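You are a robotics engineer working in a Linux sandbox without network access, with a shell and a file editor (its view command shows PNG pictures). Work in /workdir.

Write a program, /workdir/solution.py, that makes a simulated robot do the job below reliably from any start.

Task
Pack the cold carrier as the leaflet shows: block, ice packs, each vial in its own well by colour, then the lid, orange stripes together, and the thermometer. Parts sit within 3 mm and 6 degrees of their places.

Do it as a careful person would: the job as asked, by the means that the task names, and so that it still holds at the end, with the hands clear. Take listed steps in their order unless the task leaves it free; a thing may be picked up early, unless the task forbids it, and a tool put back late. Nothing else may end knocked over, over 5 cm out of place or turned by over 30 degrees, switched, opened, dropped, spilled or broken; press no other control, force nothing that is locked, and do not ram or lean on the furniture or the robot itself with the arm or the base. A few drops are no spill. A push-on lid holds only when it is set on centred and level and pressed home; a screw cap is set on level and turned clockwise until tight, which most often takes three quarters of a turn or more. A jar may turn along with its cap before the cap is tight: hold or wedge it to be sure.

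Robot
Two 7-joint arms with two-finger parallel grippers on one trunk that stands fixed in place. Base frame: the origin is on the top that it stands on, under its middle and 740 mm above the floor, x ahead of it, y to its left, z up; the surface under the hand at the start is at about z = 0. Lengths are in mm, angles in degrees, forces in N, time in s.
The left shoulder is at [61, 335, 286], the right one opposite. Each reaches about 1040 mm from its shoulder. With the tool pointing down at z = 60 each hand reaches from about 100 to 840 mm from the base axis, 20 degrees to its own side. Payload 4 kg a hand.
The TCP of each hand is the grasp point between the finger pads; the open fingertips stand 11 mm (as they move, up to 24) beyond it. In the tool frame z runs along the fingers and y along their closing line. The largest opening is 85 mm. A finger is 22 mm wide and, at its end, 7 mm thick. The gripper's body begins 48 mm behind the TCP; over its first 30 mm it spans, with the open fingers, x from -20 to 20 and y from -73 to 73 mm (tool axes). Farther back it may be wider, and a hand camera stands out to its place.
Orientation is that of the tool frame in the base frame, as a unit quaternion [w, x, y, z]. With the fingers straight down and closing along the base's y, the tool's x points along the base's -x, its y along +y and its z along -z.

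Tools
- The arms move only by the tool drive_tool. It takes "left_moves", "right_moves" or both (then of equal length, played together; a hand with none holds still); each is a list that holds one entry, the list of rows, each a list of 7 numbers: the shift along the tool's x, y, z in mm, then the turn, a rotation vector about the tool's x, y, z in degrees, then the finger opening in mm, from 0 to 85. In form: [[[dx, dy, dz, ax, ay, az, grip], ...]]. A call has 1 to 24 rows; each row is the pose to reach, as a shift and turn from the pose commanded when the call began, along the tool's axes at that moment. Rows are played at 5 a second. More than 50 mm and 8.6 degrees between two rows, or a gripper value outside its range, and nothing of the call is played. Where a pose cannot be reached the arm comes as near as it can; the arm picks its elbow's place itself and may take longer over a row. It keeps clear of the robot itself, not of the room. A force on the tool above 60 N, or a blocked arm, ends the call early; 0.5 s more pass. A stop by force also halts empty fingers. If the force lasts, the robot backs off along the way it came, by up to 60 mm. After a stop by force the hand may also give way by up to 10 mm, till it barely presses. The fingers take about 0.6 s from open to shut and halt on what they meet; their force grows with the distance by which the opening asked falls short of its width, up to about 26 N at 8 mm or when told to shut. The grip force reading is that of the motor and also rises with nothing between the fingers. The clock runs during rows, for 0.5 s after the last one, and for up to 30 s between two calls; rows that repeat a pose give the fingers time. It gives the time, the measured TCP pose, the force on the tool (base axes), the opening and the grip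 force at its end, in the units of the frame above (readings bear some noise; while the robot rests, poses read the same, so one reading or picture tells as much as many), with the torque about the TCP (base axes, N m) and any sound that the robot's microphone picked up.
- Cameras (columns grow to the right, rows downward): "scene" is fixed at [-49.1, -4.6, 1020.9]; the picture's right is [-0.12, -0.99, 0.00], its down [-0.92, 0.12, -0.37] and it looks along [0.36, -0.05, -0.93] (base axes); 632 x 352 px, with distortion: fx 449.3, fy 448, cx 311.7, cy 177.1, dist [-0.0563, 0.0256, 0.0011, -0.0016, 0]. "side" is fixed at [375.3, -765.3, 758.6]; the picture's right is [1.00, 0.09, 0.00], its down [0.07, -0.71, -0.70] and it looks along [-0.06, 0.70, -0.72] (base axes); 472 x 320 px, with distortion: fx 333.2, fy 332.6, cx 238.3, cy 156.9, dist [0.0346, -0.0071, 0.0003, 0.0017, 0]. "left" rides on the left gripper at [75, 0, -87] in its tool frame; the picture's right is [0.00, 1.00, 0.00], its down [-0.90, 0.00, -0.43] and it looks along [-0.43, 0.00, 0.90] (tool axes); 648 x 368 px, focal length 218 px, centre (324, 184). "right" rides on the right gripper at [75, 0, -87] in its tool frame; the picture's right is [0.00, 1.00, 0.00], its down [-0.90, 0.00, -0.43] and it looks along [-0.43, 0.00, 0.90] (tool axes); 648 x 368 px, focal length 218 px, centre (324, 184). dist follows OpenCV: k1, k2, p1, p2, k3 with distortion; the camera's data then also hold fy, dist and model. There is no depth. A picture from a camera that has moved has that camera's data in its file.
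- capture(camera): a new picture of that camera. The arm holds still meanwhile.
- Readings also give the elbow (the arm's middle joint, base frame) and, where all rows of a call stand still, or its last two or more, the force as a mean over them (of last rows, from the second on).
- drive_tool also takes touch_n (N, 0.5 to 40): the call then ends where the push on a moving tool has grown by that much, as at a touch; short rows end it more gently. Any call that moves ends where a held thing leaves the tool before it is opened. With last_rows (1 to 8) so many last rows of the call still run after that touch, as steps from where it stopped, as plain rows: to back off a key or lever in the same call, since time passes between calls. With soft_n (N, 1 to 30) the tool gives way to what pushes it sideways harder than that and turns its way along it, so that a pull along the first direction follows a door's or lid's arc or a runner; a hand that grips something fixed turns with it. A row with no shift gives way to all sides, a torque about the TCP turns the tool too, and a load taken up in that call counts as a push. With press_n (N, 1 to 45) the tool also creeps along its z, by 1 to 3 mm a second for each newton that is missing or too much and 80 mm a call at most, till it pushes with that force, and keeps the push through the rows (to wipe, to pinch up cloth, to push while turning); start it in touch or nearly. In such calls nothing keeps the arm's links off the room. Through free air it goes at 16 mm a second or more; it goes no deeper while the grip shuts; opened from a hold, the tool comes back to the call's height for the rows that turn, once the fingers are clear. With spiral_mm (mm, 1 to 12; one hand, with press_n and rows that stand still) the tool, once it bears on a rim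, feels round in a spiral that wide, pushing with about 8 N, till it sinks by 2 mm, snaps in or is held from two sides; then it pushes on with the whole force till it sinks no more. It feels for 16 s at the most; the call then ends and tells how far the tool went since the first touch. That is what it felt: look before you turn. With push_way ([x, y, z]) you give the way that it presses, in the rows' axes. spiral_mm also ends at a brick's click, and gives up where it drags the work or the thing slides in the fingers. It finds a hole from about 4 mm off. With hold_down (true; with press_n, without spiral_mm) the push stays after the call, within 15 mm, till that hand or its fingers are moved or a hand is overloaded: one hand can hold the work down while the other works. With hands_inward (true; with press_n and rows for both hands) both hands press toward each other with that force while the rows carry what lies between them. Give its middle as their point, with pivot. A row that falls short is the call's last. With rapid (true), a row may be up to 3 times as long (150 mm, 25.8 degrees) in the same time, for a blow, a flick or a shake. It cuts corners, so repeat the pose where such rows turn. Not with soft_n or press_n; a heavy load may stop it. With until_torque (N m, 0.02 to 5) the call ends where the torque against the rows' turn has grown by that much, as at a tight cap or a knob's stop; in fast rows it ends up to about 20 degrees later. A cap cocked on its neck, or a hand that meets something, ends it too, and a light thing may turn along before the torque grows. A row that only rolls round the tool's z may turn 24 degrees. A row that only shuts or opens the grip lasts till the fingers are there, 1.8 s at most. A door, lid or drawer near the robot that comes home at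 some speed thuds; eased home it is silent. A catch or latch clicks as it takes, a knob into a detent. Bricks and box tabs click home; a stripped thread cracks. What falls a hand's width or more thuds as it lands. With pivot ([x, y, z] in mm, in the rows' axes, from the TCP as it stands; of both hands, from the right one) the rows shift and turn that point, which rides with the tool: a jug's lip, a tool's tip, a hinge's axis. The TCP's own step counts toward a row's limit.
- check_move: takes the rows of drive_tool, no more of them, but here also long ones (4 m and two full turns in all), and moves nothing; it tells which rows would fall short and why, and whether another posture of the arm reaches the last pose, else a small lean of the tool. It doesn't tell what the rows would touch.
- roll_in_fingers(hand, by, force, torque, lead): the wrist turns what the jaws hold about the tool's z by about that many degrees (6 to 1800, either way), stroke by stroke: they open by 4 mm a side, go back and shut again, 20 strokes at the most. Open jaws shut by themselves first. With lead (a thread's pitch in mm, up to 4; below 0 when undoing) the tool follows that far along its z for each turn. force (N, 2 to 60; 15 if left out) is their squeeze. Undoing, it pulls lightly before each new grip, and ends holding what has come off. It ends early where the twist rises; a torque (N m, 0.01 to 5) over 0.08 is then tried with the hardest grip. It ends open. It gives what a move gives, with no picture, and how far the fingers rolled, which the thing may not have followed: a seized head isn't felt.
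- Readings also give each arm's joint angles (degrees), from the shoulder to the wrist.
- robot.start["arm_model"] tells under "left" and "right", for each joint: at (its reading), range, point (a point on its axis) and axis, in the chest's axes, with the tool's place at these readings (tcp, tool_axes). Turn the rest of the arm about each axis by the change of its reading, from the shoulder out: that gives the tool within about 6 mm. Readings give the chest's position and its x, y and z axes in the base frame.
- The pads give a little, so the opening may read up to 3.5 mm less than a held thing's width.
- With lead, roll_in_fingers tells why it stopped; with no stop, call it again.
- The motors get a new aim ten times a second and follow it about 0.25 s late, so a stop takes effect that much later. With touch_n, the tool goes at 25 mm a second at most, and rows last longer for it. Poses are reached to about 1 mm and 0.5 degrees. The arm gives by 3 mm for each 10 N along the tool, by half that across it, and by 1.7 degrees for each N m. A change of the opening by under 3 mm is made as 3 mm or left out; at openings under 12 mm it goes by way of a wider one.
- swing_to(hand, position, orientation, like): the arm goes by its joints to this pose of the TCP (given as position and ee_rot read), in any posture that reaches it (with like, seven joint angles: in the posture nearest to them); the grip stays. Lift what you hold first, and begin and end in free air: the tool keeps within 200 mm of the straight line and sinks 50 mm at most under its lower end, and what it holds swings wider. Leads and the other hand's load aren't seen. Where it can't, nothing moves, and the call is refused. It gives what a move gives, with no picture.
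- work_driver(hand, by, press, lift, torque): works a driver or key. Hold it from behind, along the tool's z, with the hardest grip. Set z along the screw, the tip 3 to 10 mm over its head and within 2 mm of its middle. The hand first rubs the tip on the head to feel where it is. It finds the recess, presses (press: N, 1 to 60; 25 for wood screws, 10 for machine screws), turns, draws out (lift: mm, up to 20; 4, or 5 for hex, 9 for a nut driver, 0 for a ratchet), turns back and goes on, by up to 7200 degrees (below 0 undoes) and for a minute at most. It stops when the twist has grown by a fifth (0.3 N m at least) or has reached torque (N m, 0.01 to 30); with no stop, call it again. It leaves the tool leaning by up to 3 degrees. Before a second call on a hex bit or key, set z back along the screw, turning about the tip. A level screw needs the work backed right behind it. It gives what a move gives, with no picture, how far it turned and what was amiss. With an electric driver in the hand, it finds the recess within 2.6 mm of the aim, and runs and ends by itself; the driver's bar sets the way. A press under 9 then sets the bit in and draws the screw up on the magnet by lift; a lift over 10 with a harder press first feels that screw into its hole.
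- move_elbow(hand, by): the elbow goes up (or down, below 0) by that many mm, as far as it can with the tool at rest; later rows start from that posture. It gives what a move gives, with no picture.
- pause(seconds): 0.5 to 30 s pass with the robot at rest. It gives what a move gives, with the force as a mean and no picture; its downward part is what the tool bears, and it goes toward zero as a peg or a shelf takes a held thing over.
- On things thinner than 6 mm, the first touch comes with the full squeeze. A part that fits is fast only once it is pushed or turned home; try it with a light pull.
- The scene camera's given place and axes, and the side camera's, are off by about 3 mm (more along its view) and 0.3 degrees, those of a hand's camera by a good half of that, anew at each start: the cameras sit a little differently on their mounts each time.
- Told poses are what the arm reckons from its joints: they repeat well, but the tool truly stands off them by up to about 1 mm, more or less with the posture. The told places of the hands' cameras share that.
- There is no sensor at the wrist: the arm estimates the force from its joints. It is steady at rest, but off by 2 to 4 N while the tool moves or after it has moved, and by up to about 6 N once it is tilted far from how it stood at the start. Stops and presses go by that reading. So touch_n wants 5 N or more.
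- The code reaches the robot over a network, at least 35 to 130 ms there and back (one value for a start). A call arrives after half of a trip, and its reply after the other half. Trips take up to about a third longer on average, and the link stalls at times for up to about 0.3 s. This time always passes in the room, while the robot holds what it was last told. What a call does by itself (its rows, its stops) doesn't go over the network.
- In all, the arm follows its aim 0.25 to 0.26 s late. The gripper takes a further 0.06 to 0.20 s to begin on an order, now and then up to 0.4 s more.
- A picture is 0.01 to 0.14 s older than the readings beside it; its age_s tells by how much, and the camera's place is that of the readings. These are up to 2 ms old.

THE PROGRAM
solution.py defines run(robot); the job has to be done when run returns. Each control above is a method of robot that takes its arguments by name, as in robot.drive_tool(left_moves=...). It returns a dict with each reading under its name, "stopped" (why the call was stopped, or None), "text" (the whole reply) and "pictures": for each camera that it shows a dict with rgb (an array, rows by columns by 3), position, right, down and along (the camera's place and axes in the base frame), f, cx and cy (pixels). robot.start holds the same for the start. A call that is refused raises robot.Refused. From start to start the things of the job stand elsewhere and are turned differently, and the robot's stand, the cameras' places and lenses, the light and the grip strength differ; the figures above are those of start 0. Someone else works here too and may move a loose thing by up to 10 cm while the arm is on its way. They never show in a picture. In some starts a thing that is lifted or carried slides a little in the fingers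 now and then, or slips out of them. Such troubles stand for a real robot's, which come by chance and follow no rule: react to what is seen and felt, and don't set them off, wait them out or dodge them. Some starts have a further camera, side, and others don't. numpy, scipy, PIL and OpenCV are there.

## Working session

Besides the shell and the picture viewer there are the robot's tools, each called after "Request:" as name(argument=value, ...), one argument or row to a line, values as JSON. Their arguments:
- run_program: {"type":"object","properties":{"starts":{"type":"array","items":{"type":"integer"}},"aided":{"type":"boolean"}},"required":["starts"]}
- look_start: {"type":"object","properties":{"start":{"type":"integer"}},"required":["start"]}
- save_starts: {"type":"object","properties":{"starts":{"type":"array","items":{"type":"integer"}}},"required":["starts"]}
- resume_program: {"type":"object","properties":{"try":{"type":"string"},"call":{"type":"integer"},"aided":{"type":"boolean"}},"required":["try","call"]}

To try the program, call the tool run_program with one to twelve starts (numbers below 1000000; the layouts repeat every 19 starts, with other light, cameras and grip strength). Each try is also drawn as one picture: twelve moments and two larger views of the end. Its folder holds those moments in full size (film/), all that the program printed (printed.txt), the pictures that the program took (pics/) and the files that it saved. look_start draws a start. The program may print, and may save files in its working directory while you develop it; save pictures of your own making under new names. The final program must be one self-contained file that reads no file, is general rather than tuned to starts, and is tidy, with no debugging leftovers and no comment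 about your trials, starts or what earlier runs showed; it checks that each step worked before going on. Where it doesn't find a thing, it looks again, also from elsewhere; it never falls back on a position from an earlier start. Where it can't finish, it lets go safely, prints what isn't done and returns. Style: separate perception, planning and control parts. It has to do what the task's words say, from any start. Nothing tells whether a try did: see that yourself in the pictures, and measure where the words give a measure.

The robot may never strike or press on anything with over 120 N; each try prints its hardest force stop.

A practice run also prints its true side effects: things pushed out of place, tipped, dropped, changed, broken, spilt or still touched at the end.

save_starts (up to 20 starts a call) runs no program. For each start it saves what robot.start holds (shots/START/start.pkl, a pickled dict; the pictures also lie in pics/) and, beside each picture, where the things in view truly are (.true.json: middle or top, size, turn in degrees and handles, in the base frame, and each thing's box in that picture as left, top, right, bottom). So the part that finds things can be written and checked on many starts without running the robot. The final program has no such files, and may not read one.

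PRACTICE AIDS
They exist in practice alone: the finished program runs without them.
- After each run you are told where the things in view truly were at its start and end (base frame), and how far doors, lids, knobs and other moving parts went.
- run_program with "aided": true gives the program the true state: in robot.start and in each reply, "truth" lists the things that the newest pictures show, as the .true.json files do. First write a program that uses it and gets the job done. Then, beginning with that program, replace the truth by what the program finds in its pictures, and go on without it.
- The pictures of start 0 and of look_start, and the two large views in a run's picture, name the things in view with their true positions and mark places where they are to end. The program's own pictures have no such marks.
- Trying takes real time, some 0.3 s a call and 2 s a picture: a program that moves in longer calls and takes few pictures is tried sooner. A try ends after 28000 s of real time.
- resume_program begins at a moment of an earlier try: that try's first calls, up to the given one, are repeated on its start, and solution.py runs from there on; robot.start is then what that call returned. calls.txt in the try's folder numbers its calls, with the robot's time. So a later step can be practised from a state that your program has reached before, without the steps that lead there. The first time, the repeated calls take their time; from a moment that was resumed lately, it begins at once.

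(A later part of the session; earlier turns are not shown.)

```bash
cd /workdir; cat src/g_job.py
```

```text
# ======================================================================================
# Control: the job, step by step
# ======================================================================================

SURVEY = {"right": ((300, -260), (300, -40), (480, -40), (480, -260), (480, -480), (300, -480)),
          "left": ((300, 300), (300, 120), (480, 120), (480, 300), (480, 480), (300, 480))}
ATTEMPTS = 12
BACK_OFF = 50
HOPS = np.array([(3.5, 0), (-3.5, 0), (7, 0), (-7, 0), (0, 2), (0, -2)])  # across, along the pinch


class Packer:
    """Carries out the leaflet's steps, looking before and after each."""

    def __init__(self, robot):
        self.arms = {hand: Arm(robot, hand) for hand in SHOULDERS}
        self.scene = Scene()
        self.planner = Planner(self.scene)
        self.attempts = collections.Counter()

    def pack(self):
        while self.undone():
            thing = self.scene.things[self.undone()[0]]
            self.attempts[thing] += 1
            if self.attempts[thing] > ATTEMPTS:
                raise Unfinished(f"the {thing.name} won't go in")
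            try:
                if not self.scene.known():
                    self.first_survey()
                self.carry_out(thing)
            except Mishap as mishap:
                print(f"Trying again: {mishap}.")
                self.recover()

    def undone(self):
        if self.scene.things["base"].pose is None:
            return list(STEPS)
        return [name for name in STEPS if not self.scene.is_done(name)]

    # Moving about

    def take_first(self, arm, paths, goal):
        """Takes the first of the planned paths that the arm can follow; tells if there was one."""
        for path in itertools.islice(paths(arm.hand, arm.aim, goal, arm.opening, arm.load), 8):
            if arm.can_follow(path):
                arm.follow(path)
                return True
        return False

    def travel(self, arm, goal):
        return self.take_first(arm, self.planner.routes, goal)

    def straighten(self, arm):
        """Brings the arm into the posture that the planner reckons with."""
        home = tool_pose((380, SHOULDERS[arm.hand][1], 350))
        for _ in range(4):
            if self.travel(arm, home) or not self.take_first(arm, self.planner.side_steps, home):
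                break
        if arm.aim[2, 3] < home[2, 3] - 10:
            arm.rise(home[2, 3] - arm.aim[2, 3])
        arm.swing(home)

    def move(self, arm, goal):
        if not self.travel(arm, goal):
            self.straighten(arm)
            if not self.travel(arm, goal):
                self.planner.failures.append((arm.hand, goal))
                raise Mishap(f"the {arm.hand} hand has no way to {goal[:3, 3].round()}")

    def clear_above(self, arm, pose, height):
        """The lowest clear pose for the hand that is at least that high over another one."""
        return self.planner.in_the_clear(arm.hand, raised(pose, height), arm.opening, arm.load)

    def park(self, arm):
        if max(apart(arm.aim, parking(arm.hand))) > 10:
            self.move(arm, parking(arm.hand))

    def use(self, hand):
        """The arm of that hand, with the other one out of its way."""
        for arm in self.arms.values():
            if arm.hand != hand:
                self.park(arm)
        return self.arms[hand]

    # Looking

    def first_survey(self):
        """Calibrates the hand cameras on the open fingers and finds everything on the table."""
        views = []
        for hand, points in SURVEY.items():
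            arm, shots = self.use(hand), []
            self.straighten(arm)
            for point in points:
                self.move(arm, tool_pose((*point, 300)))
                shots.append(arm.take_picture())
            arm.lens = calibrate([picture for picture, _, _ in shots])
            views += [View(picture, told @ arm.lens, 85) for picture, told, _ in shots]
            if np.mean([view.glare.mean() for view in views[-len(shots):]]) > 0.2:
                self.planner.dazzled.add(hand)
        if len(self.planner.dazzled) == 1:
            points = np.array([(*point, 0) for point in SURVEY[min(self.planner.dazzled)][:4]])
            views += self.look_over(points, 300)
        self.scene.find_missing(views)

    def look_from(self, arm, poses):
        """The views, each with the tool's pose, from those of the poses that can be reached."""
        seen = []
        for pose in poses:
            if next(self.planner.routes(arm.hand, arm.aim, pose, arm.opening, arm.load), None):
                self.move(arm, pose)
                seen.append(arm.look())
        if not seen:
            self.straighten(arm)
            raise Mishap("there is no place to look from")
        return seen

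    def look_over(self, points, distance):
        """Views of points on the table. Each hand takes its side, or all if they lie together;
        a dazzled one takes only what the other can't reach."""
        sides = points[:, 1]
        if np.ptp(sides) <= 300:
            sides = np.full(len(points), sides.mean())
        sides = sides - sum(SHOULDERS[hand][1] for hand in self.planner.dazzled)
        views = []
        for hand, own in (("right", points[sides <= 0]), ("left", points[sides > 0])):
            poses = [self.planner.viewpoint(hand, point, distance) for point in own]
            poses = [pose for pose in poses if pose is not None]
            if poses:
                arm = self.use(hand)
                arm.order = 85
                views += [view for view, _ in self.look_from(arm, poses)]
        return views

    def seek(self, thing):
        """Looks for a lost thing round its last place, then all over the table."""
        rounds = [(spots((300, 480), range(-480, 481, 192), [0]), 300, TABLE),
                  (spots((200, 360, 520), range(-480, 481, 160), [0]), 190, TABLE)]
        if thing.last_place is not None:
            ring = thing.last_place * [1, 1, 0] + spots((-55, 55), (-70, 70), [0])[[0, 2, 3, 1]]
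            rounds.insert(0, (ring, 190, around(thing.last_place, 170)))
        for points, distance, area in rounds:
            views = self.look_over(points[np.argsort(points[:, 1], kind="stable")], distance)
            if views and self.scene.find(thing, views, area):
                self.scene.review(views, thing)
                return
        if not thing.refuted:
            raise Unfinished(f"the {thing.name} is not to be found")
        thing.refuted.clear()
        raise Mishap(f"the {thing.name} has been overlooked")

    def close_viewpoints(self, arm, thing, holding):
        """Two poses to look at a thing from, the first if possible behind one that holds it."""
        distance = 140 if thing.doubtful else 70
        hover = None
        if tilt(holding) > 158:
            hover = self.planner.in_the_clear(arm.hand, holding @ shift(z=-distance), arm.opening)
        if hover is None:
            hover = self.planner.viewpoint(arm.hand, thing.middle, distance + 25, holding)
        if hover is None:
            self.planner.failures.append((arm.hand, holding))
            raise Mishap(f"there is no room to look at the {thing.name}")
        return [hover] + self.planner.beside(arm.hand, hover, 70, arm.opening)[:1]

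    def inspect(self, arm, thing, pick):
        """Measures a thing from nearby, and ends near the pose to pick it."""
        poses = self.close_viewpoints(arm, thing, pick)[::-1]
        views = [view for view, _ in self.look_from(arm, poses)]
        if not self.scene.find(thing, views, around(thing.middle, 115), [thing.pose]):
            self.scene.refute(thing)
            raise Mishap(f"the {thing.name} is not where it was")
        self.scene.review(views, thing)

    # The steps

    def targets(self, thing):
        """The poses in which a part counts as seated, each with how much less it is wanted."""
        seat = self.scene.seat(thing.name)
        return [(seat @ turned, 60 * (thing.turn_known and index > 0))
                for index, turned in enumerate(symmetries(thing.shape))]

    def plan(self, thing, hands):
        """The best transfer, and whether it ends in the seat rather than at a stop on the way."""
        tools = {hand: self.arms[hand].aim for hand in hands}
        if self.scene.is_seated(thing.name):
            return next(self.planner.transfers(tools, thing, self.targets(thing)[:1]), None), True
        direct = next(self.planner.transfers(tools, thing, self.targets(thing)), None)
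        if direct and direct.cost < 260:
            return direct, True
        detour = next(self.planner.detours(tools, thing, self.targets(thing)), None)
        if direct and not (detour and detour.cost < direct.cost + 80):
            return direct, True
        return detour or next(self.planner.pushes(tools, thing), None), False

    def carry_out(self, thing):
        for needed in (self.scene.things["base"], thing):
            if needed.pose is None:
                self.seek(needed)
        for _ in range(4):
            transfer, direct = self.plan(thing, self.arms)
            if transfer is None:
                self.scene.refute(thing)
                raise Mishap(f"the {thing.name} can't be taken where it seems to be")
            arm, expected, from_afar = self.use(transfer.hand), thing.middle, thing.doubtful
            arm.order = transfer.opening
            self.inspect(arm, thing, transfer.pick)
            if self.scene.is_done(thing.name):
                return
            if norm(thing.middle - expected) < 20 and (thing.doubtful or not from_afar):
                transfer, direct = self.plan(thing, [arm.hand])
                if transfer is not None:
                    break
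        else:
            raise Mishap(f"the {thing.name} doesn't stay where it is seen")
        if transfer.grasp is None:
            return self.push(arm, thing, transfer)
        in_its_hole = self.scene.is_seated(thing.name)
        self.pick(arm, thing, transfer)
        if in_its_hole:
            self.turn_in_place(arm, transfer)
        elif direct:
            self.insert(arm, thing)
        else:
            return self.set_down(arm, transfer)
        self.verify(arm, thing)

    def reach(self, arm, thing, pose):
        """Comes down to a pose at a thing. It counts as a failure till that is taken back."""
        above = self.clear_above(arm, pose, 25)
        self.planner.failures.append((arm.hand, pose))
        if above is None:
            raise Mishap(f"there is no room over the {thing.name}")
        self.move(arm, above)
        if arm.ease_to(pose, 9, stops=(12,)):
            if arm.pose[2, 3] > pose[2, 3] + 3:
                raise Mishap(f"the fingers met something on the way to the {thing.name}")
            arm.rise(1)

    def push(self, arm, thing, transfer):
        arm.order = 0
        self.reach(arm, thing, transfer.pick)
        arm.ease_to(transfer.place, 15)
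        way = (arm.pose - transfer.pick)[:3, 3] * [1, 1, 0]
        pushed = shift(*(way - RUN_UP * unit(way))) @ thing.pose
        self.scene.refute(thing)
        thing.pose = pushed
        arm.follow([shift(*-5 * unit(way)) @ arm.aim])
        arm.rise(BACK_OFF)

    def pick(self, arm, thing, transfer):
        arm.order = transfer.opening
        self.reach(arm, thing, transfer.pick)
        arm.grip(0)
        excess = arm.width - transfer.grasp.width
        if not -4 <= excess <= 4 + transfer.grasp.slack:
            if thing.doubtful:
                self.scene.refute(thing)
            arm.grip(transfer.opening)
            raise Mishap(f"the fingers didn't close on the {thing.name}")
        self.planner.failures.pop()
        off = (inv(arm.pose) @ transfer.pick)[:3, 3] * [1, 0, 1]
        arm.load = Thing(thing.name, thing.shape, shift(*off) @ inv(transfer.grasp.pose))
        arm.span = transfer.grasp.width if excess <= 4 else arm.width
        self.scene.lose(thing)

    def placing(self, arm, targets):
        """The best way to bring the thing in the fingers to one of the targets; where the fingers
        lack room, a little short of it."""
        grasp = Grasp(inv(arm.load.pose), arm.span, 0)
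        thing = self.scene.things[arm.load.name]
        if thing.shape is not LID:
            targets = targets + [(raised(pose, 4), cost + 150) for pose, cost in targets]
        transfer = next(self.planner.transfers({arm.hand: arm.aim}, thing, targets, [grasp]), None)
        if transfer is None:
            raise Mishap(f"the {thing.name} can't be put in the way it is held")
        return transfer

    def line_up(self, arm, thing):
        """Measures the load and the carrier from over the seat; gives the transfer that is left."""
        step, height = STEPS[thing.name], 25
        spread = 55 + 2 * np.abs(carry(arm.load.pose, thing.shape.skin)[:, 1]).max()
        for _ in range(4):
            place = self.placing(arm, self.targets(thing)).place
            hover = self.clear_above(arm, place, step.depth + height)
            if hover is None:
                raise Mishap("there is no room over the carrier")
            sides = self.planner.beside(arm.hand, hover, spread, arm.opening, arm.load)
            seen = self.look_from(arm, sides[:2] + [hover])
            close = [view.from_tool(tool) for view, tool in seen[-2:]]
            held = measure_load(arm.load, close, arm.width, -arm.aim[2, :3])
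            if held is None and self.attempts[thing] == 1:
                raise Mishap(f"the {thing.name} hangs in the fingers in an unknown way")
            held = arm.load.pose if held is None else held
            dial = read_dial(held, close) if thing.shape is THERMOMETER else None
            if dial is not None:
                held[:3, :3], thing.turn_known = dial[:3, :3], True
            arm.load.pose = held
            views = [view.past(Thing(thing.name, thing.shape, tool @ held)) for view, tool in seen]
            if not self.scene.follow_carrier(views):
                height += 70
                continue
            if step.support == "block":
                self.scene.refine_block(views)
            transfer = self.placing(arm, self.targets(thing))
            if max(apart(transfer.place, place)) < (20 if height == 25 else 4):
                return transfer
            height = 25
        self.planner.failures.append((arm.hand, place))
        raise Mishap("the carrier is not to be seen")

    def insert(self, arm, thing):
        depth = STEPS[thing.name].depth
        for _ in range(3):
            transfer = self.line_up(arm, thing)
            if self.feel_in(arm, transfer.place, depth):
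                if thing.shape is LID:
                    arm.press(20)
                    arm.press(4)
                return self.let_go(arm, transfer.release)
            arm.rise(depth + 30 + transfer.place[2, 3] - arm.pose[2, 3])
        self.planner.failures.append((arm.hand, transfer.place))
        raise Mishap(f"the {thing.name} doesn't find its hole")

    def feel_in(self, arm, place, depth):
        """Lowers the load into its hole; tells whether it has come to bear deep in it.

        A round thing would swivel in the fingers if it were dragged, so it hops in search of its
        hole; the others slide round in a spiral.
        """
        def height():
            return arm.pose[2, 3] - place[2, 3]

        if not arm.ease_to(raised(place, -10), 7, stops=(depth + 23, depth + 14)):
            return False
        if arm.load.shape.round:
            for hop in HOPS @ [np.cross(place[:3, 1], [0, 0, 1]), place[:3, 1]]:
                if depth - 10 < height() < depth + 10:
                    aside = shift(*hop)
                    arm.follow([raised(arm.aim, 8), aside @ raised(place, height() + 8)])
                    if not arm.ease_to(aside @ raised(place, -10), 7):
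                        return False
            if 2.5 < height() < depth - 10:
                arm.press(12)
        elif 2.5 < height() < depth + 10:
            arm.press(12)
            if height() > max(2.5, depth - 15):
                arm.press(12, spiral_mm=4)
        return height() < max(4, depth - 13) and norm((arm.pose - place)[:2, 3]) < 9

    def turn_in_place(self, arm, transfer):
        """Turns a part that sits in its hole, by the way round that the wrist allows."""
        short, long = (glide(arm.aim, transfer.place, long_way) for long_way in (False, True))
        arm.follow(short if can_pass(arm.hand, short) else long)
        arm.follow([transfer.place])
        self.let_go(arm, transfer.release)

    def set_down(self, arm, transfer):
        above = self.clear_above(arm, transfer.place, 30)
        if above is None:
            self.planner.failures.append((arm.hand, transfer.place))
            raise Mishap(f"there is no room to set the {arm.load.name} down")
        self.move(arm, above)
        arm.ease_to(raised(transfer.place, -40), 6)
        self.let_go(arm, transfer.release)

    def let_go(self, arm, opening):
        thing = self.scene.things[arm.load.name]
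        thing.pose, thing.confirmed, arm.load = arm.pose @ arm.load.pose, False, None
        arm.grip(opening)
        arm.rise(BACK_OFF)

    def verify(self, arm, thing):
        """Looks whether a part has stayed where it was let go."""
        arm.order, thing.doubtful = 60, False
        poses = self.close_viewpoints(arm, thing, raised(arm.aim, -BACK_OFF))
        views = [view for view, _ in self.look_from(arm, poses)]
        if thing.shape is not LID:
            self.scene.follow_carrier(views)
        if self.scene.find(thing, views, None, [thing.pose]) and self.scene.is_seated(thing.name):
            return
        if not self.scene.find(thing, views, around(thing.middle, 115), [thing.pose]):
            self.scene.lose(thing)

    # Mishaps

    def recover(self):
        """Brings the hands into a safe state: empty, and clear of everything."""
        for arm in self.arms.values():
            for attempt in range(6):
                try:
                    self.clear_hand(arm, attempt)
                    break
                except Mishap as mishap:
                    print(f"While putting things right, {mishap}.")
            else:
                raise Unfinished(f"the {arm.hand} hand can't be cleared")

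    def clear_hand(self, arm, attempt):
        if arm.load and arm.width < 2:
            thing = self.scene.things[arm.load.name]
            thing.last_place, arm.load = carry(arm.pose @ arm.load.pose, thing.shape.middle), None
        if arm.load:
            arm.span = arm.width
        if arm.pose[2, 3] < 200:
            arm.rise(60)
        if arm.load:
            ways = list(self.planner.ways_out(arm.hand, arm.aim, arm.load, arm.span))
            if not ways:
                raise Mishap(f"there is no place for the {arm.load.name}")
            self.set_down(arm, ways[attempt % len(ways)])

    def leave(self):
        """Lets go safely of whatever is still held, and takes the hands away."""
        for arm in self.arms.values():
            with contextlib.suppress(Mishap):
                if arm.load:
                    arm.ease_to(raised(arm.aim, -arm.aim[2, 3]), 6)
                    self.let_go(arm, arm.width + 14)
            with contextlib.suppress(Mishap):
                self.park(arm)


def run(robot):
    packer = Packer(robot)
    try:
        packer.pack()
        print("The carrier is packed.")
    except (Mishap, Unfinished) as trouble:
        print(f"Stopped: {trouble}. Not done: {', '.join(packer.undone())}.")
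    finally:
        packer.leave()
```

```bash
cd /workdir; cat src/e_planning.py
```

```text
# ======================================================================================
# Planning
# ======================================================================================

SHOULDERS = {"left": np.array([58, 333, 286]), "right": np.array([58, -333, 286])}
UPPER_ARM, FOREARM, HAND_LENGTH = 420.8, 314.4, 309.5
DOWN = np.diag([-1.0, 1, -1, 1])
ROW_SHIFT, ROW_TURN = 44, 7.5
TRAVEL_MARGIN, TRAVEL_HEIGHT = 10, 95
DEAD_END = 900  # the cost of a stop from which no way is known to lead on
# By how much the fingers may open beyond a thing's width: (cost, gap).
PICK_GAPS, RELEASE_GAPS = ((0, 22), (6, 15), (16, 10)), ((0, 14), (4, 9))
PUSHER, RUN_UP = 12, 7  # half the fingers' width, and the gap at which they begin a push
STAND = Thing("stand", Shape(
    [cylinder(100, 0, 125), cylinder(76, 0, 800), Prism(90, 60, 0, 60, 130, x=40)]
    + [cylinder(104, 0, 340, 60, y) for y in (-330, 330)]), np.eye(4))
WALL = Shape([Prism(40, 1600, 0, 0, 500, x=20)])
IDLE_HAND = Shape([cylinder(220, -20, 360)])
IDLE_UPPER_ARM = Shape([cylinder(140, -286, 420)])


def tool_pose(point, yaw=180, lean=0):
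    """The tool pointing down at a point, with its camera on the far side unless turned."""
    return shift(*point) @ turn(z=yaw) @ DOWN @ turn(y=lean)


def raised(pose, by):
    return shift(z=by) @ pose


def glide(start, goal, long_way=False, spacing=ROW_SHIFT):
    """Poses along the straight line to the goal, turning about the vertical either way round."""
    def lean_and_yaw(pose):
        axis = np.cross([0, 0, -1], pose[:3, 2])
        lean = unit(axis) * np.degrees(np.arctan2(norm(axis), -pose[2, 2]))
        return np.append(lean, heading((turn(*-lean) @ pose @ DOWN)[:, 0]))

    first, way = lean_and_yaw(start), goal[:3, 3] - start[:3, 3]
    change = lean_and_yaw(goal) - first
    change[3] = wrap(change[3]) - long_way * np.copysign(360, wrap(change[3]))
    turning = norm(change[:3]) + abs(change[3])
    count = int(np.ceil(max(norm(way) / spacing, turning / ROW_TURN, 1)))
    return [shift(*(start[:3, 3] + part * way)) @ turn(*(first + part * change)[:3])
            @ turn(z=first[3] + part * change[3]) @ DOWN
            for part in np.arange(1, count + 1) / count]


def posture(hand, poses):
    """With the elbow up: the wrist's distance from the shoulder, its bend, and its roll, which
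    has its limits at 0 and 360."""
    span = poses[..., :3, 3] - HAND_LENGTH * poses[..., :3, 2] - SHOULDERS[hand]
    distance, outward = norm(span, axis=-1, keepdims=True), unit(span)
    along = (UPPER_ARM ** 2 - FOREARM ** 2 + distance ** 2) / (2 * distance)
    upward = unit([0, 0, 1] - outward * outward[..., 2:])
    elbow = along * outward + np.sqrt(np.maximum(UPPER_ARM ** 2 - along ** 2, 0)) * upward
    forearm = np.einsum("...ij,...i->...j", poses[..., :3, :3], unit(elbow - span))
    x, y, z = np.moveaxis(forearm, -1, 0)
    bend, roll = np.degrees([np.arccos(np.clip(-z, -1, 1)), np.arctan2(y, x)])
    return distance[..., 0], bend, roll % 360


def sweep(hand, start, goal, height):
    """Poses from start to goal that straighten the hand and carry it round the shoulder."""
    def bearing_radius_roll(pose):
        wrist = (pose[:3, 3] - HAND_LENGTH * pose[:3, 2] - SHOULDERS[hand])[:2]
        return np.clip([heading(wrist), norm(wrist), posture(hand, pose)[2]],
                       [-180, 290, 25], [180, 560, 335])

    stations = [tool_pose((*carry(turn(z=bearing), np.array([radius, 0, 0]))[:2]
                           + SHOULDERS[hand][:2], height), bearing + roll)
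                for bearing, radius, roll
                in np.linspace(bearing_radius_roll(start), bearing_radius_roll(goal), 5)]
    return [pose for first, last in itertools.pairwise([start, *stations, goal])
            for pose in glide(first, last)]


def strain(hand, poses):
    """How awkward each pose is for the arm; infinite where it is out of reach."""
    distance, bend, roll = posture(hand, poses)
    lean = np.degrees(np.arccos(np.clip(-poses[..., 2, 2], -1, 1)))
    twist = np.abs(roll - 180)
    across = -np.sign(SHOULDERS[hand][1]) * poses[..., 1, 3]
    cost = (lean + 0.05 * twist + 0.08 * np.maximum(across, 0) + np.maximum(twist - 125, 0)
            + 0.5 * (np.maximum(290 - distance, 0) + np.maximum(distance - 660, 0))
            + np.maximum(bend - 100, 0) + 2 * np.maximum(30 - bend, 0))
    within = (distance > 255) & (distance < 715) & (bend < 112) & (twist < 158) & (lean < 65)
    return np.where(within, cost, np.inf)


def can_pass(hand, path):
    """Whether the wrist stays in reach and off the limit of its roll along a path."""
    distance, bend, roll = posture(hand, np.array(path))
    return (248 < distance.min() and distance.max() < 725 and bend.max() < 115
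            and np.abs(np.diff(roll)).max(initial=0) < 90)


@functools.lru_cache
def hand_balls(opening):
    """Balls in the tool frame that cover the hand, with more margin away from the fingertips."""
    points = []
    for piece in finger_pieces(opening):
        rim = piece[len(piece) // 2:]
        for first, last in zip(rim, np.roll(rim, 1, axis=0)):
            count = int(norm(last - first) / (4 if len(rim) == 4 else 8)) + 1
            edge = np.linspace(first, last, count, endpoint=False)
            points += [edge * [across, 1, 1] for across in np.linspace(-1, 1, 5)]
    points = np.vstack(points)
    body = np.array([(0, 0, z, 56) for z in range(-115, -330, -35)]
                    + [(82, 0, -98, 36), (62, 0, -140, 42)])
    return (np.vstack([points, body[:, :3]]),
            np.append(0.3 + 0.06 * (fingertip(opening) - points[:, 2]), body[:, 3]))


def swept_balls(poses, opening, load):
    """The middles and radii of balls that cover the hand and its load at all the poses."""
    points, radii = hand_balls(round(opening))
    if load:
        points = np.vstack([points, carry(load.pose, load.shape.skin)])
        radii = np.append(radii, np.zeros(len(load.shape.skin)))
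    return carry(np.array(poses), points).reshape(-1, 3), np.tile(radii, len(poses))


def headroom(poses, opening, load=None):
    """The least height of the hand, with its load, above the table."""
    points, radii = swept_balls(poses, opening, load)
    return (points[:, 2] - radii).min()


def clearance(poses, opening, obstacles, load=None):
    """The least gap between the hand, with its load, and the table or an obstacle."""
    points, radii = swept_balls(poses, opening, load)
    gap = (points[:, 2] - radii).min()
    for thing in obstacles:
        near = np.flatnonzero(norm(points - thing.middle, axis=1) - radii < thing.shape.reach + 25)
        if len(near):
            own = carry(inv(thing.pose), points[near])
            for solid in thing.shape.solids:
                gap = min(gap, (solid.distance(own) - radii[near]).min())
    return gap


@dataclass(eq=False)
class Grasp:
    pose: np.ndarray  # of the tool, in the thing's frame
    width: float
    cost: float
    askew: np.ndarray = None  # the tool's pose before the closing fingers have turned the thing
    slack: float = 0.0        # by how much the grip is wider if they don't turn it

    @property
    def approach(self):
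        return self.pose if self.askew is None else self.askew

    def skewed(self, axis, angle):
        """The grasp, approached with a turn about an axis through the pinch."""
        pinch = carry(self.pose, np.array([0, 0, fingertip(self.width) - 4]))
        askew = shift(*pinch) @ turn(*angle * axis) @ shift(*-pinch) @ self.pose
        cost = self.cost + abs(angle) * max(2, self.width / 8)
        slack = 22 * np.sin(np.radians(abs(angle))) + self.width / np.cos(np.radians(angle))
        return Grasp(self.pose, self.width, cost, askew, slack - self.width)


def pinches(frame, width, leans, beyond, aside=0.0, cost=0.0):
    """Grasps that close along the frame's y and lean about it.

    The frame's origin comes to lie that far behind the fingertips and aside of their middle.
    """
    return [Grasp(frame @ DOWN @ turn(y=side * lean)
                  @ shift(-side * aside, 0, beyond - fingertip(width)) @ turn(z=flip), width, cost)
            for lean in leans for side in ((1, -1) if lean else (1,)) for flip in (0, 180)]


@functools.lru_cache
def grasps_of(shape):
    """All the ways to take a shape. The dear ones are for a thing that has fallen over, or leave
    the camera looking at a round thing end on, which hides how it leans in the fingers."""
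    across, lengthwise, sideways = turn(z=90), turn(x=90), turn(y=90)
    if shape is LID:
        sets = [(shift(z=85), 16, (0,), 12), (shift(z=85), 16, (10, 20, 30), 9)]
    elif shape is BLOCK:
        sets = [(shift(z=38), 54, (0,), 8.5), (shift(z=38), 54, (10, 20), 6),
                (shift(36, 0, 30), 54, (45, 90, 135), 8, 0, 60),
                (shift(36, 0, 12), 54, (45, 135), 8, 0, 60), (shift(z=4), 54, (180,), 6, 0, 60),
                *[(shift(0, 16 * side, 21) @ turn(x=-90 * side), 42, (0, 25, 45), 9, 0, 60)
                  for side in (-1, 1)]]
    elif shape is ICE_PACK:
        sets = [(shift(z=58) @ across, 18, (0,), 6.5), (shift(z=58) @ across, 18, (10, 20), 5),
                (shift(z=58) @ across, 18, (20, 30), 2, 0, 5),
                (shift(0, 19, 59) @ across, 18, (45,), 3, 0, 20),
                (shift(0, 20, 33) @ across, 18, (90,), 6, 0, 30),
                (shift(z=54), 56, (0, 15, 30), 10, 0, 25),
                (shift(z=56), 56, (35, 45, 55), 5, 5.5, 25),
                (shift(z=33) @ sideways, 56, (0,), 5, 0, 30),
                (shift(z=33) @ lengthwise @ sideways, 66, (0,), 5, 0, 40)]
    elif shape is THERMOMETER:
        sets = [(shift(z=43), 32, (0,), 6.5), (shift(z=43), 32, (10,), 5),
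                (shift(z=44), 32, (20, 35, 45, 55), 3.2, -3.5),
                (shift(z=39.2), 32, (125, 135, 145), 3.2, 3.5),
                (shift(z=41), 32, (180,), 3.5, 0, 40),
                (shift(10.5, 0, 41.7) @ sideways @ across, 12.5, (0,), 5.5, 0, 30)]
    else:
        sets = [(shift(z=42), 13, (0, 10), 9), (shift(z=43), 13, (20, 30), 7),
                (shift(z=44), 13, (40, 50), 4, 0, 5),
                (shift(z=44.5), 13, (35, 45, 55), 3.7, 7.3, 10),
                (shift(z=8), 13, (135,), 4, 0, 10), (shift(z=25), 13, (90,), 5, 0, 20),
                (shift(z=44), 13, (90,), 4.5, 0, 30), (shift(z=5), 13, (90,), 4.5, 0, 30),
                *[(shift(z=z), 13, (90 + 45 * side,), 3.7, -7.3 * side, 45)
                  for z in (12, 25, 38) for side in (-1, 1)],
                *[(shift(z=25) @ lengthwise, 50, (0,), 4.5, aside, 40 + abs(aside))
                  for aside in (-7, 0, 7)],
                *[(shift(z=25) @ lengthwise, 50, (lean,), beyond, aside, 55)
                  for lean, beyond in ((7.5, 3), (15, 1.6)) for aside in (-3.5, -7)]]
    found = {}
    for turned, grasp in itertools.product(symmetries(shape), sum((pinches(*s) for s in sets), [])):
        pose = turned @ grasp.pose
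        end_on = shape.round and abs(unit((pose @ CAMERA_MOUNT)[:3, 3] - shape.middle)[2]) > 0.88
        found.setdefault(pose_key(pose), Grasp(pose, grasp.width, grasp.cost + 30 * end_on))
    return list(found.values())


def pose_key(pose):
    return (np.round(pose, 2) + 0.0).tobytes()


def resting_poses(shape, tilts, places):
    """Poses in which a shape rests at one of the places with one of the tilts, facing 8 ways."""
    poses = stances(shape, tilts, 2 * np.pi * shape.reach / (1.5 * 7.9))
    return [shift(*place) @ pose for place in places for pose in poses]


@dataclass
class Transfer:
    """A way to bring a thing to a target with one grasp, or with none by pushing it."""
    cost: float
    hand: str
    grasp: Grasp
    pick: np.ndarray
    opening: float
    place: np.ndarray
    release: float


class Planner:
    """Chooses grasps, viewpoints and routes that keep clear of what the scene holds."""

    def __init__(self, scene):
        self.scene = scene
        self.failures = []    # (hand, tool pose) of what has gone wrong before
        self.dazzled = set()  # the hands whose cameras are overexposed

    def obstacles(self, hand, *left_out):
        idle = "left" if hand == "right" else "right"
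        return self.scene.known(*left_out) + [
            STAND, Thing("wall", WALL, shift(self.scene.wall())),
            Thing("idle hand", IDLE_HAND, shift(*parking(idle)[:3, 3])),
            Thing("idle upper arm", IDLE_UPPER_ARM, shift(*SHOULDERS[idle]))]

    def routes(self, hand, start, goal, opening, load=None):
        """Paths that rise, cross and sink to the goal: straight across, the lowest first, and
        then round the shoulder."""
        obstacles = self.obstacles(hand)
        far = norm(goal[:2, 3] - start[:2, 3]) > 130 or apart(start, goal)[1] > 40

        def crossings():
            for extra in (0, 20, 45, 80, 130):
                height = max(start[2, 3], goal[2, 3]) + extra
                first, last = (raised(pose, height - pose[2, 3]) for pose in (start, goal))
                for long_way in (False, True):
                    crossing = glide(first, last, long_way)
                    if not far or headroom([first] + crossing, opening, load) >= TRAVEL_HEIGHT:
                        yield first, crossing
            for extra, height in itertools.product((45, 0, 90), (230, 310)):
                first, last = (raised(pose, extra * (pose[2, 3] < 250)) for pose in (start, goal))
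                yield first, sweep(hand, first, last, height)

        for first, crossing in crossings():
            rise = glide(start, first) + [first] if first[2, 3] > start[2, 3] + 5 else []
            last = crossing[-1]
            sink = [last, last] + glide(last, goal) if last[2, 3] > goal[2, 3] + 5 else [goal]
            path = rise + crossing[:-1] + sink
            if (can_pass(hand, [start] + path)
                    and clearance([first] + crossing, opening, obstacles, load) >= TRAVEL_MARGIN):
                yield path

    def side_steps(self, hand, start, goal, opening, load=None):
        """Short paths out of a tight corner, those that lead toward the goal first."""
        obstacles = self.obstacles(hand)
        margin = min(TRAVEL_MARGIN, clearance([start], opening, obstacles, load))
        ways = [unit(way) for way in spots((-1, 0, 1), (-1, 0, 1), (0, 1)) if way.any()]
        for way in sorted(ways, key=lambda way: way @ (start - goal)[:3, 3]):
            path = glide(start, shift(*70 * way) @ start, spacing=18)
            if can_pass(hand, path) and clearance(path, opening, obstacles, load) >= margin:
                yield path

    def in_the_clear(self, hand, pose, opening, load=None):
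        """The pose, raised as little as it takes to be clear of everything; None if it can't be."""
        obstacles = self.obstacles(hand)
        for extra in (0, 15, 30, 50, 75, 105):
            higher = raised(pose, extra)
            if (can_pass(hand, [higher]) and 12 < posture(hand, higher)[2] < 348
                    and clearance([higher], opening, obstacles, load) >= TRAVEL_MARGIN + 3):
                return higher
        return None

    def beside(self, hand, pose, spread, opening, load=None):
        """Viewpoints to the sides of a pose, the most useful first."""
        sideways = unit(pose[:3, 1] * [1, 1, 0])
        options = []
        for side, (cost, across, along) in itertools.product(
                (1, -1), ((0, spread, 0), (90, spread, 60), (90, spread, -60), (180, 0, spread))):
            place = pose[:3, 3] + side * (across * sideways + along * np.cross([0, 0, 1], sideways))
            for twist in (0, 20, -20, 40, -40):
                moved = shift(*place) @ turn(z=twist) @ shift(*-pose[:3, 3]) @ pose
                moved = self.in_the_clear(hand, moved, opening, load)
                if moved is not None and abs(posture(hand, moved)[2] - posture(hand, pose)[2]) < 90:
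                    effort = abs(twist) + moved[2, 3] + min(strain(hand, moved), 100)
                    options.append((cost + effort, moved))
                    break
        return [moved for _, moved in sorted(options, key=lambda option: option[0])]

    def viewpoint(self, hand, point, distance, like=DOWN @ turn(z=180)):
        """A handy pose of the open hand that looks at a point from a distance, turned much like
        another pose; None if there is none."""
        poses = np.array([tool_pose(point, yaw, lean) @ shift(z=-distance)
                          for yaw in range(0, 360, 30) for lean in (0, -20, 20, -35, 35)])
        costs = strain(hand, poses) + 30 * (1 - poses[:, :2, 0] @ unit(like[:2, 0]))
        for index in np.argsort(costs)[:20]:
            pose = self.in_the_clear(hand, poses[index], 85) if costs[index] < np.inf else None
            if pose is not None:
                return pose
        return None

    def _setbacks(self, hand, pose):
        """The cost of a pose for being like those at which something has gone wrong."""
        return sum(max(0, 40 - max(apart(pose, failed)))
                   for tried, failed in self.failures if tried == hand)

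    def _finger_room(self, hand, pose, width, gaps, obstacles):
        """The cost of the tightness round a pose, and how far the fingers may open there."""
        column = [raised(pose, height) for height in (0, 7, 16, 30, 50)]
        if not can_pass(hand, column):
            return np.inf, width
        shut = headroom([pose], width)
        shut = shut if shut <= -1 else clearance([pose], width, obstacles[1:])
        best = np.inf, width
        for narrowness, gap in gaps if shut > -1 else ():
            spare = min(shut, clearance(column, width + gap, obstacles))
            if spare > -1:
                cost = narrowness + 4 * max(0, 4 - spare) + 30 * max(0, -spare)
                best = min(best, (cost, width + gap))
            if spare >= min(shut, 4):
                break
        if best[0] < np.inf and self.in_the_clear(hand, raised(pose, 25), best[1]) is None:
            return np.inf, width
        return best[0] + self._setbacks(hand, pose), best[1]

    def transfers(self, tools, thing, targets, grasps=None):
        """Ways to bring a thing to one of the (pose, cost) targets, the best first.

        tools gives the present pose of each hand that may do it. A thing without a pose is in
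        the hand already.
        """
        held, grasps = thing.pose is None, grasps or grasps_of(thing.shape)
        approaches = np.array([grasp.approach for grasp in grasps])
        places = np.array([pose for pose, _ in targets])[:, None] @ [grasp.pose for grasp in grasps]
        fixed = np.add.outer([cost for _, cost in targets], [grasp.cost for grasp in grasps])
        hands, costs, picks = list(tools), [], {}
        for hand in hands:
            picks[hand] = tools[hand][None] if held else thing.pose @ approaches
            now, then, last = (posture(hand, at)[2] for at in (tools[hand], picks[hand], places))
            costs.append(fixed + (0 if held else strain(hand, picks[hand])) + strain(hand, places)
                         + 0.06 * np.abs(then - now) + (0.3 if held else 0.03) * np.abs(last - then)
                         + 100 * (hand in self.dazzled))
        costs, rooms, ready = np.array(costs), {}, []

        def room(hand, pose, grasp, thing_pose, gaps):
            key = hand, pose_key(pose), gaps
            if key not in rooms:
                obstacles = [Thing(thing.name, thing.shape, thing_pose),
                             *self.obstacles(hand, thing)]
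                rooms[key] = self._finger_room(hand, pose, grasp.width, gaps, obstacles)
            return rooms[key]

        for flat in np.argsort(costs, axis=None)[:np.isfinite(costs).sum()]:
            while ready and ready[0][0] <= costs.flat[flat]:
                yield heapq.heappop(ready)[2]
            which, target, index = np.unravel_index(flat, costs.shape)
            hand, grasp, place = hands[which], grasps[index], places[target, index]
            pick = picks[hand][index]
            tight, opening = (0, 0) if held else room(hand, pick, grasp, thing.pose, PICK_GAPS)
            if tight < np.inf:
                cramped, release = room(hand, place, grasp, targets[target][0], RELEASE_GAPS)
                cost = costs.flat[flat] + tight + cramped
                if cost < np.inf:
                    transfer = Transfer(cost, hand, grasp, pick, opening, place, release)
                    heapq.heappush(ready, (cost, flat, transfer))
        while ready:
            yield heapq.heappop(ready)[2]

    def free_spots(self, thing, near, hands):
        """Flat, empty places, well apart, where the hands can set a thing down; the handiest first.

        The table beyond the left board is not known to be free.
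        """
        boards = [other for other in self.scene.known() if other.shape in (BOARD, VIAL_BOARD)]
        border, reach = max([board.middle[1] for board in boards] + [160]) + 140, thing.shape.reach
        places = spots(range(220, 521, 20), range(-500, 501, 20), [0])
        spans = np.array([norm((places - SHOULDERS[hand])[:, :2], axis=1) for hand in hands])
        places = places[((spans > 240) & (spans < 640)).any(axis=0)]
        places[:, 2] = self.scene.ground(places, thing)
        room = np.minimum(border - places[:, 1], reach + 70)
        for offset in spots((-1, 0, 1), (-1, 0, 1), [0]):
            near_by, beyond = (self.scene.ground(places + offset * distance, thing)
                               for distance in (min(reach + 15, 75), reach + 15))
            room[(np.abs(near_by - places[:, 2]) > 5) | (beyond > places[:, 2] + 5)] = 0
        for hole in self.scene.holes:
            room = np.minimum(room, 2 * norm(places[:, :2] - hole[:2], axis=1))
        for other in self.obstacles("left", thing):
            own = carry(inv(other.pose), places + [0, 0, 10])
            for solid in other.shape.solids:
                if solid is not BOARD.solids[0]:
                    room = np.minimum(room, solid.distance(own))
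        room[places[:, 2] > BOARD_TOP + 5] = 0
        way, off_middle = norm((places - near)[:, :2], axis=1), np.abs(places[:, 0] - 380)
        merit = room - 0.05 * way - 0.1 * off_middle
        chosen = []
        for index in np.argsort(-merit):
            if (not chosen or room[index] > reach + 8) and all(
                    norm(places[index] - place) > 110 for place in chosen):
                chosen.append(places[index])
        return chosen[:5]

    def ways_out(self, hand, tool, load, width):
        """Ways to set a load down at a free spot: flat if it can be, else as it hangs."""
        thing, grasp = self.scene.things[load.name], Grasp(inv(load.pose), width, 0)
        free = self.free_spots(thing, tool[:3, 3], [hand])
        rests = [(rest @ turned, 0) for rest in resting_poses(thing.shape, thing.shape.steady, free)
                 for turned in symmetries(thing.shape)]
        yield from itertools.islice(self.transfers({hand: tool}, thing, rests, [grasp]), 0, 12, 4)
        for spot, yaw in itertools.product(free, (180, 90, -90)):
            place = tool_pose(spot, yaw)
            place = raised(place, spot[2] - headroom([place], width, load))
            if strain(hand, place) < np.inf:
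                yield Transfer(0, hand, grasp, tool, width, place, width + 20)

    def open_grasps(self, hands, thing):
        """The grasps for which there is room, with those that come askew of a fallen thing."""
        obstacles = {hand: [thing] + self.obstacles(hand, thing) for hand in hands}
        angles = (0, 12, -12, 24, -24) if tilt(thing.pose) > 45 else (0,)
        grasps = [grasp.skewed(thing.pose[2, :3], angle) for grasp in grasps_of(thing.shape)
                  if thing.pose[2] @ grasp.pose[:, 2] < -0.4
                  for angle in (angles if grasp.width < 16 else angles[:3])]
        return [grasp for grasp in grasps if any(
            self._finger_room(hand, thing.pose @ grasp.approach, grasp.width, PICK_GAPS,
                              obstacles[hand])[0] < np.inf for hand in hands)]

    def detours(self, tools, thing, targets):
        """Ways to lay a thing down afresh at a free spot, if possible so that the next grasp can
        bring it to a target, or else into a better stance."""
        grasps, stops = self.open_grasps(tools, thing), []
        if not grasps:
            return iter(())
        free, before = self.free_spots(thing, thing.middle, tools), thing.pose
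        for rank, tilts in enumerate(thing.shape.steady):
            goals = targets + [(pose, cost + 100) for pose, cost in stops if cost < DEAD_END]
            for rest in resting_poses(thing.shape, [tilts], free):
                thing.pose = rest
                onward = next(self.transfers(tools, thing, goals), None)
                stops += [(rest @ turned, onward.cost if onward else DEAD_END + 200 * rank)
                          for turned in symmetries(thing.shape)]
        thing.pose = before
        return self.transfers(tools, thing, stops, grasps)

    def _strokes(self, hands, thing, way, distance):
        """The strokes of the shut fingers that push a thing along a way and meet nothing else."""
        rear = ((thing.middle - carry(thing.pose, thing.shape.skin)) @ way).max()
        point = thing.middle - (rear + PUSHER + RUN_UP) * way + [0, 0, fingertip(0) - 3]
        for hand, yaw in itertools.product(hands, (0, 180, 90, -90)):
            start, obstacles = tool_pose(point, heading(way) + yaw), self.obstacles(hand, thing)
            touch, end = (shift(*(RUN_UP + length) * way) @ start for length in (0, distance))
            column = [raised(start, height) for height in (0, 10, 25, 50)]
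            stroke = glide(touch, end, spacing=10)
            load = Thing(thing.name, thing.shape, inv(touch) @ thing.pose)
            cost = strain(hand, np.array([start, end])).sum() + self._setbacks(hand, start)
            if (cost < np.inf and clearance(column, 0, [thing]) > 1
                    and clearance(column + stroke, 0, obstacles) > 1
                    and self.in_the_clear(hand, raised(start, 25), 0) is not None
                    and clearance(stroke, 0, obstacles, load)
                    > min(0, clearance([touch], 0, obstacles, load)) - 3):
                yield Transfer(cost + yaw % 180, hand, None, start, 60, end, 0)

    def pushes(self, hands, thing):
        """Ways to push a cornered thing to where there is room to take it; short and square ones
        first."""
        before = thing.pose
        square = heading(before[:, np.abs(before[2, :3]).argmin()])
        for distance, angle in sorted(itertools.product(range(30, 181, 30), range(0, 360, 15)),
                                      key=lambda push: push[0] + 2 * abs(wrap(4 * push[1]) / 4)):
            way = turn(z=square + angle)[:3, 0]
            strokes = list(self._strokes(hands, thing, way, distance))
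            thing.pose = shift(*distance * way) @ before
            helps = strokes and self.open_grasps(hands, thing)
            thing.pose = before
            if helps:
                yield min(strokes, key=lambda stroke: stroke.cost)


def parking(hand):
    return tool_pose((330, np.copysign(560, SHOULDERS[hand][1]), 320))
```

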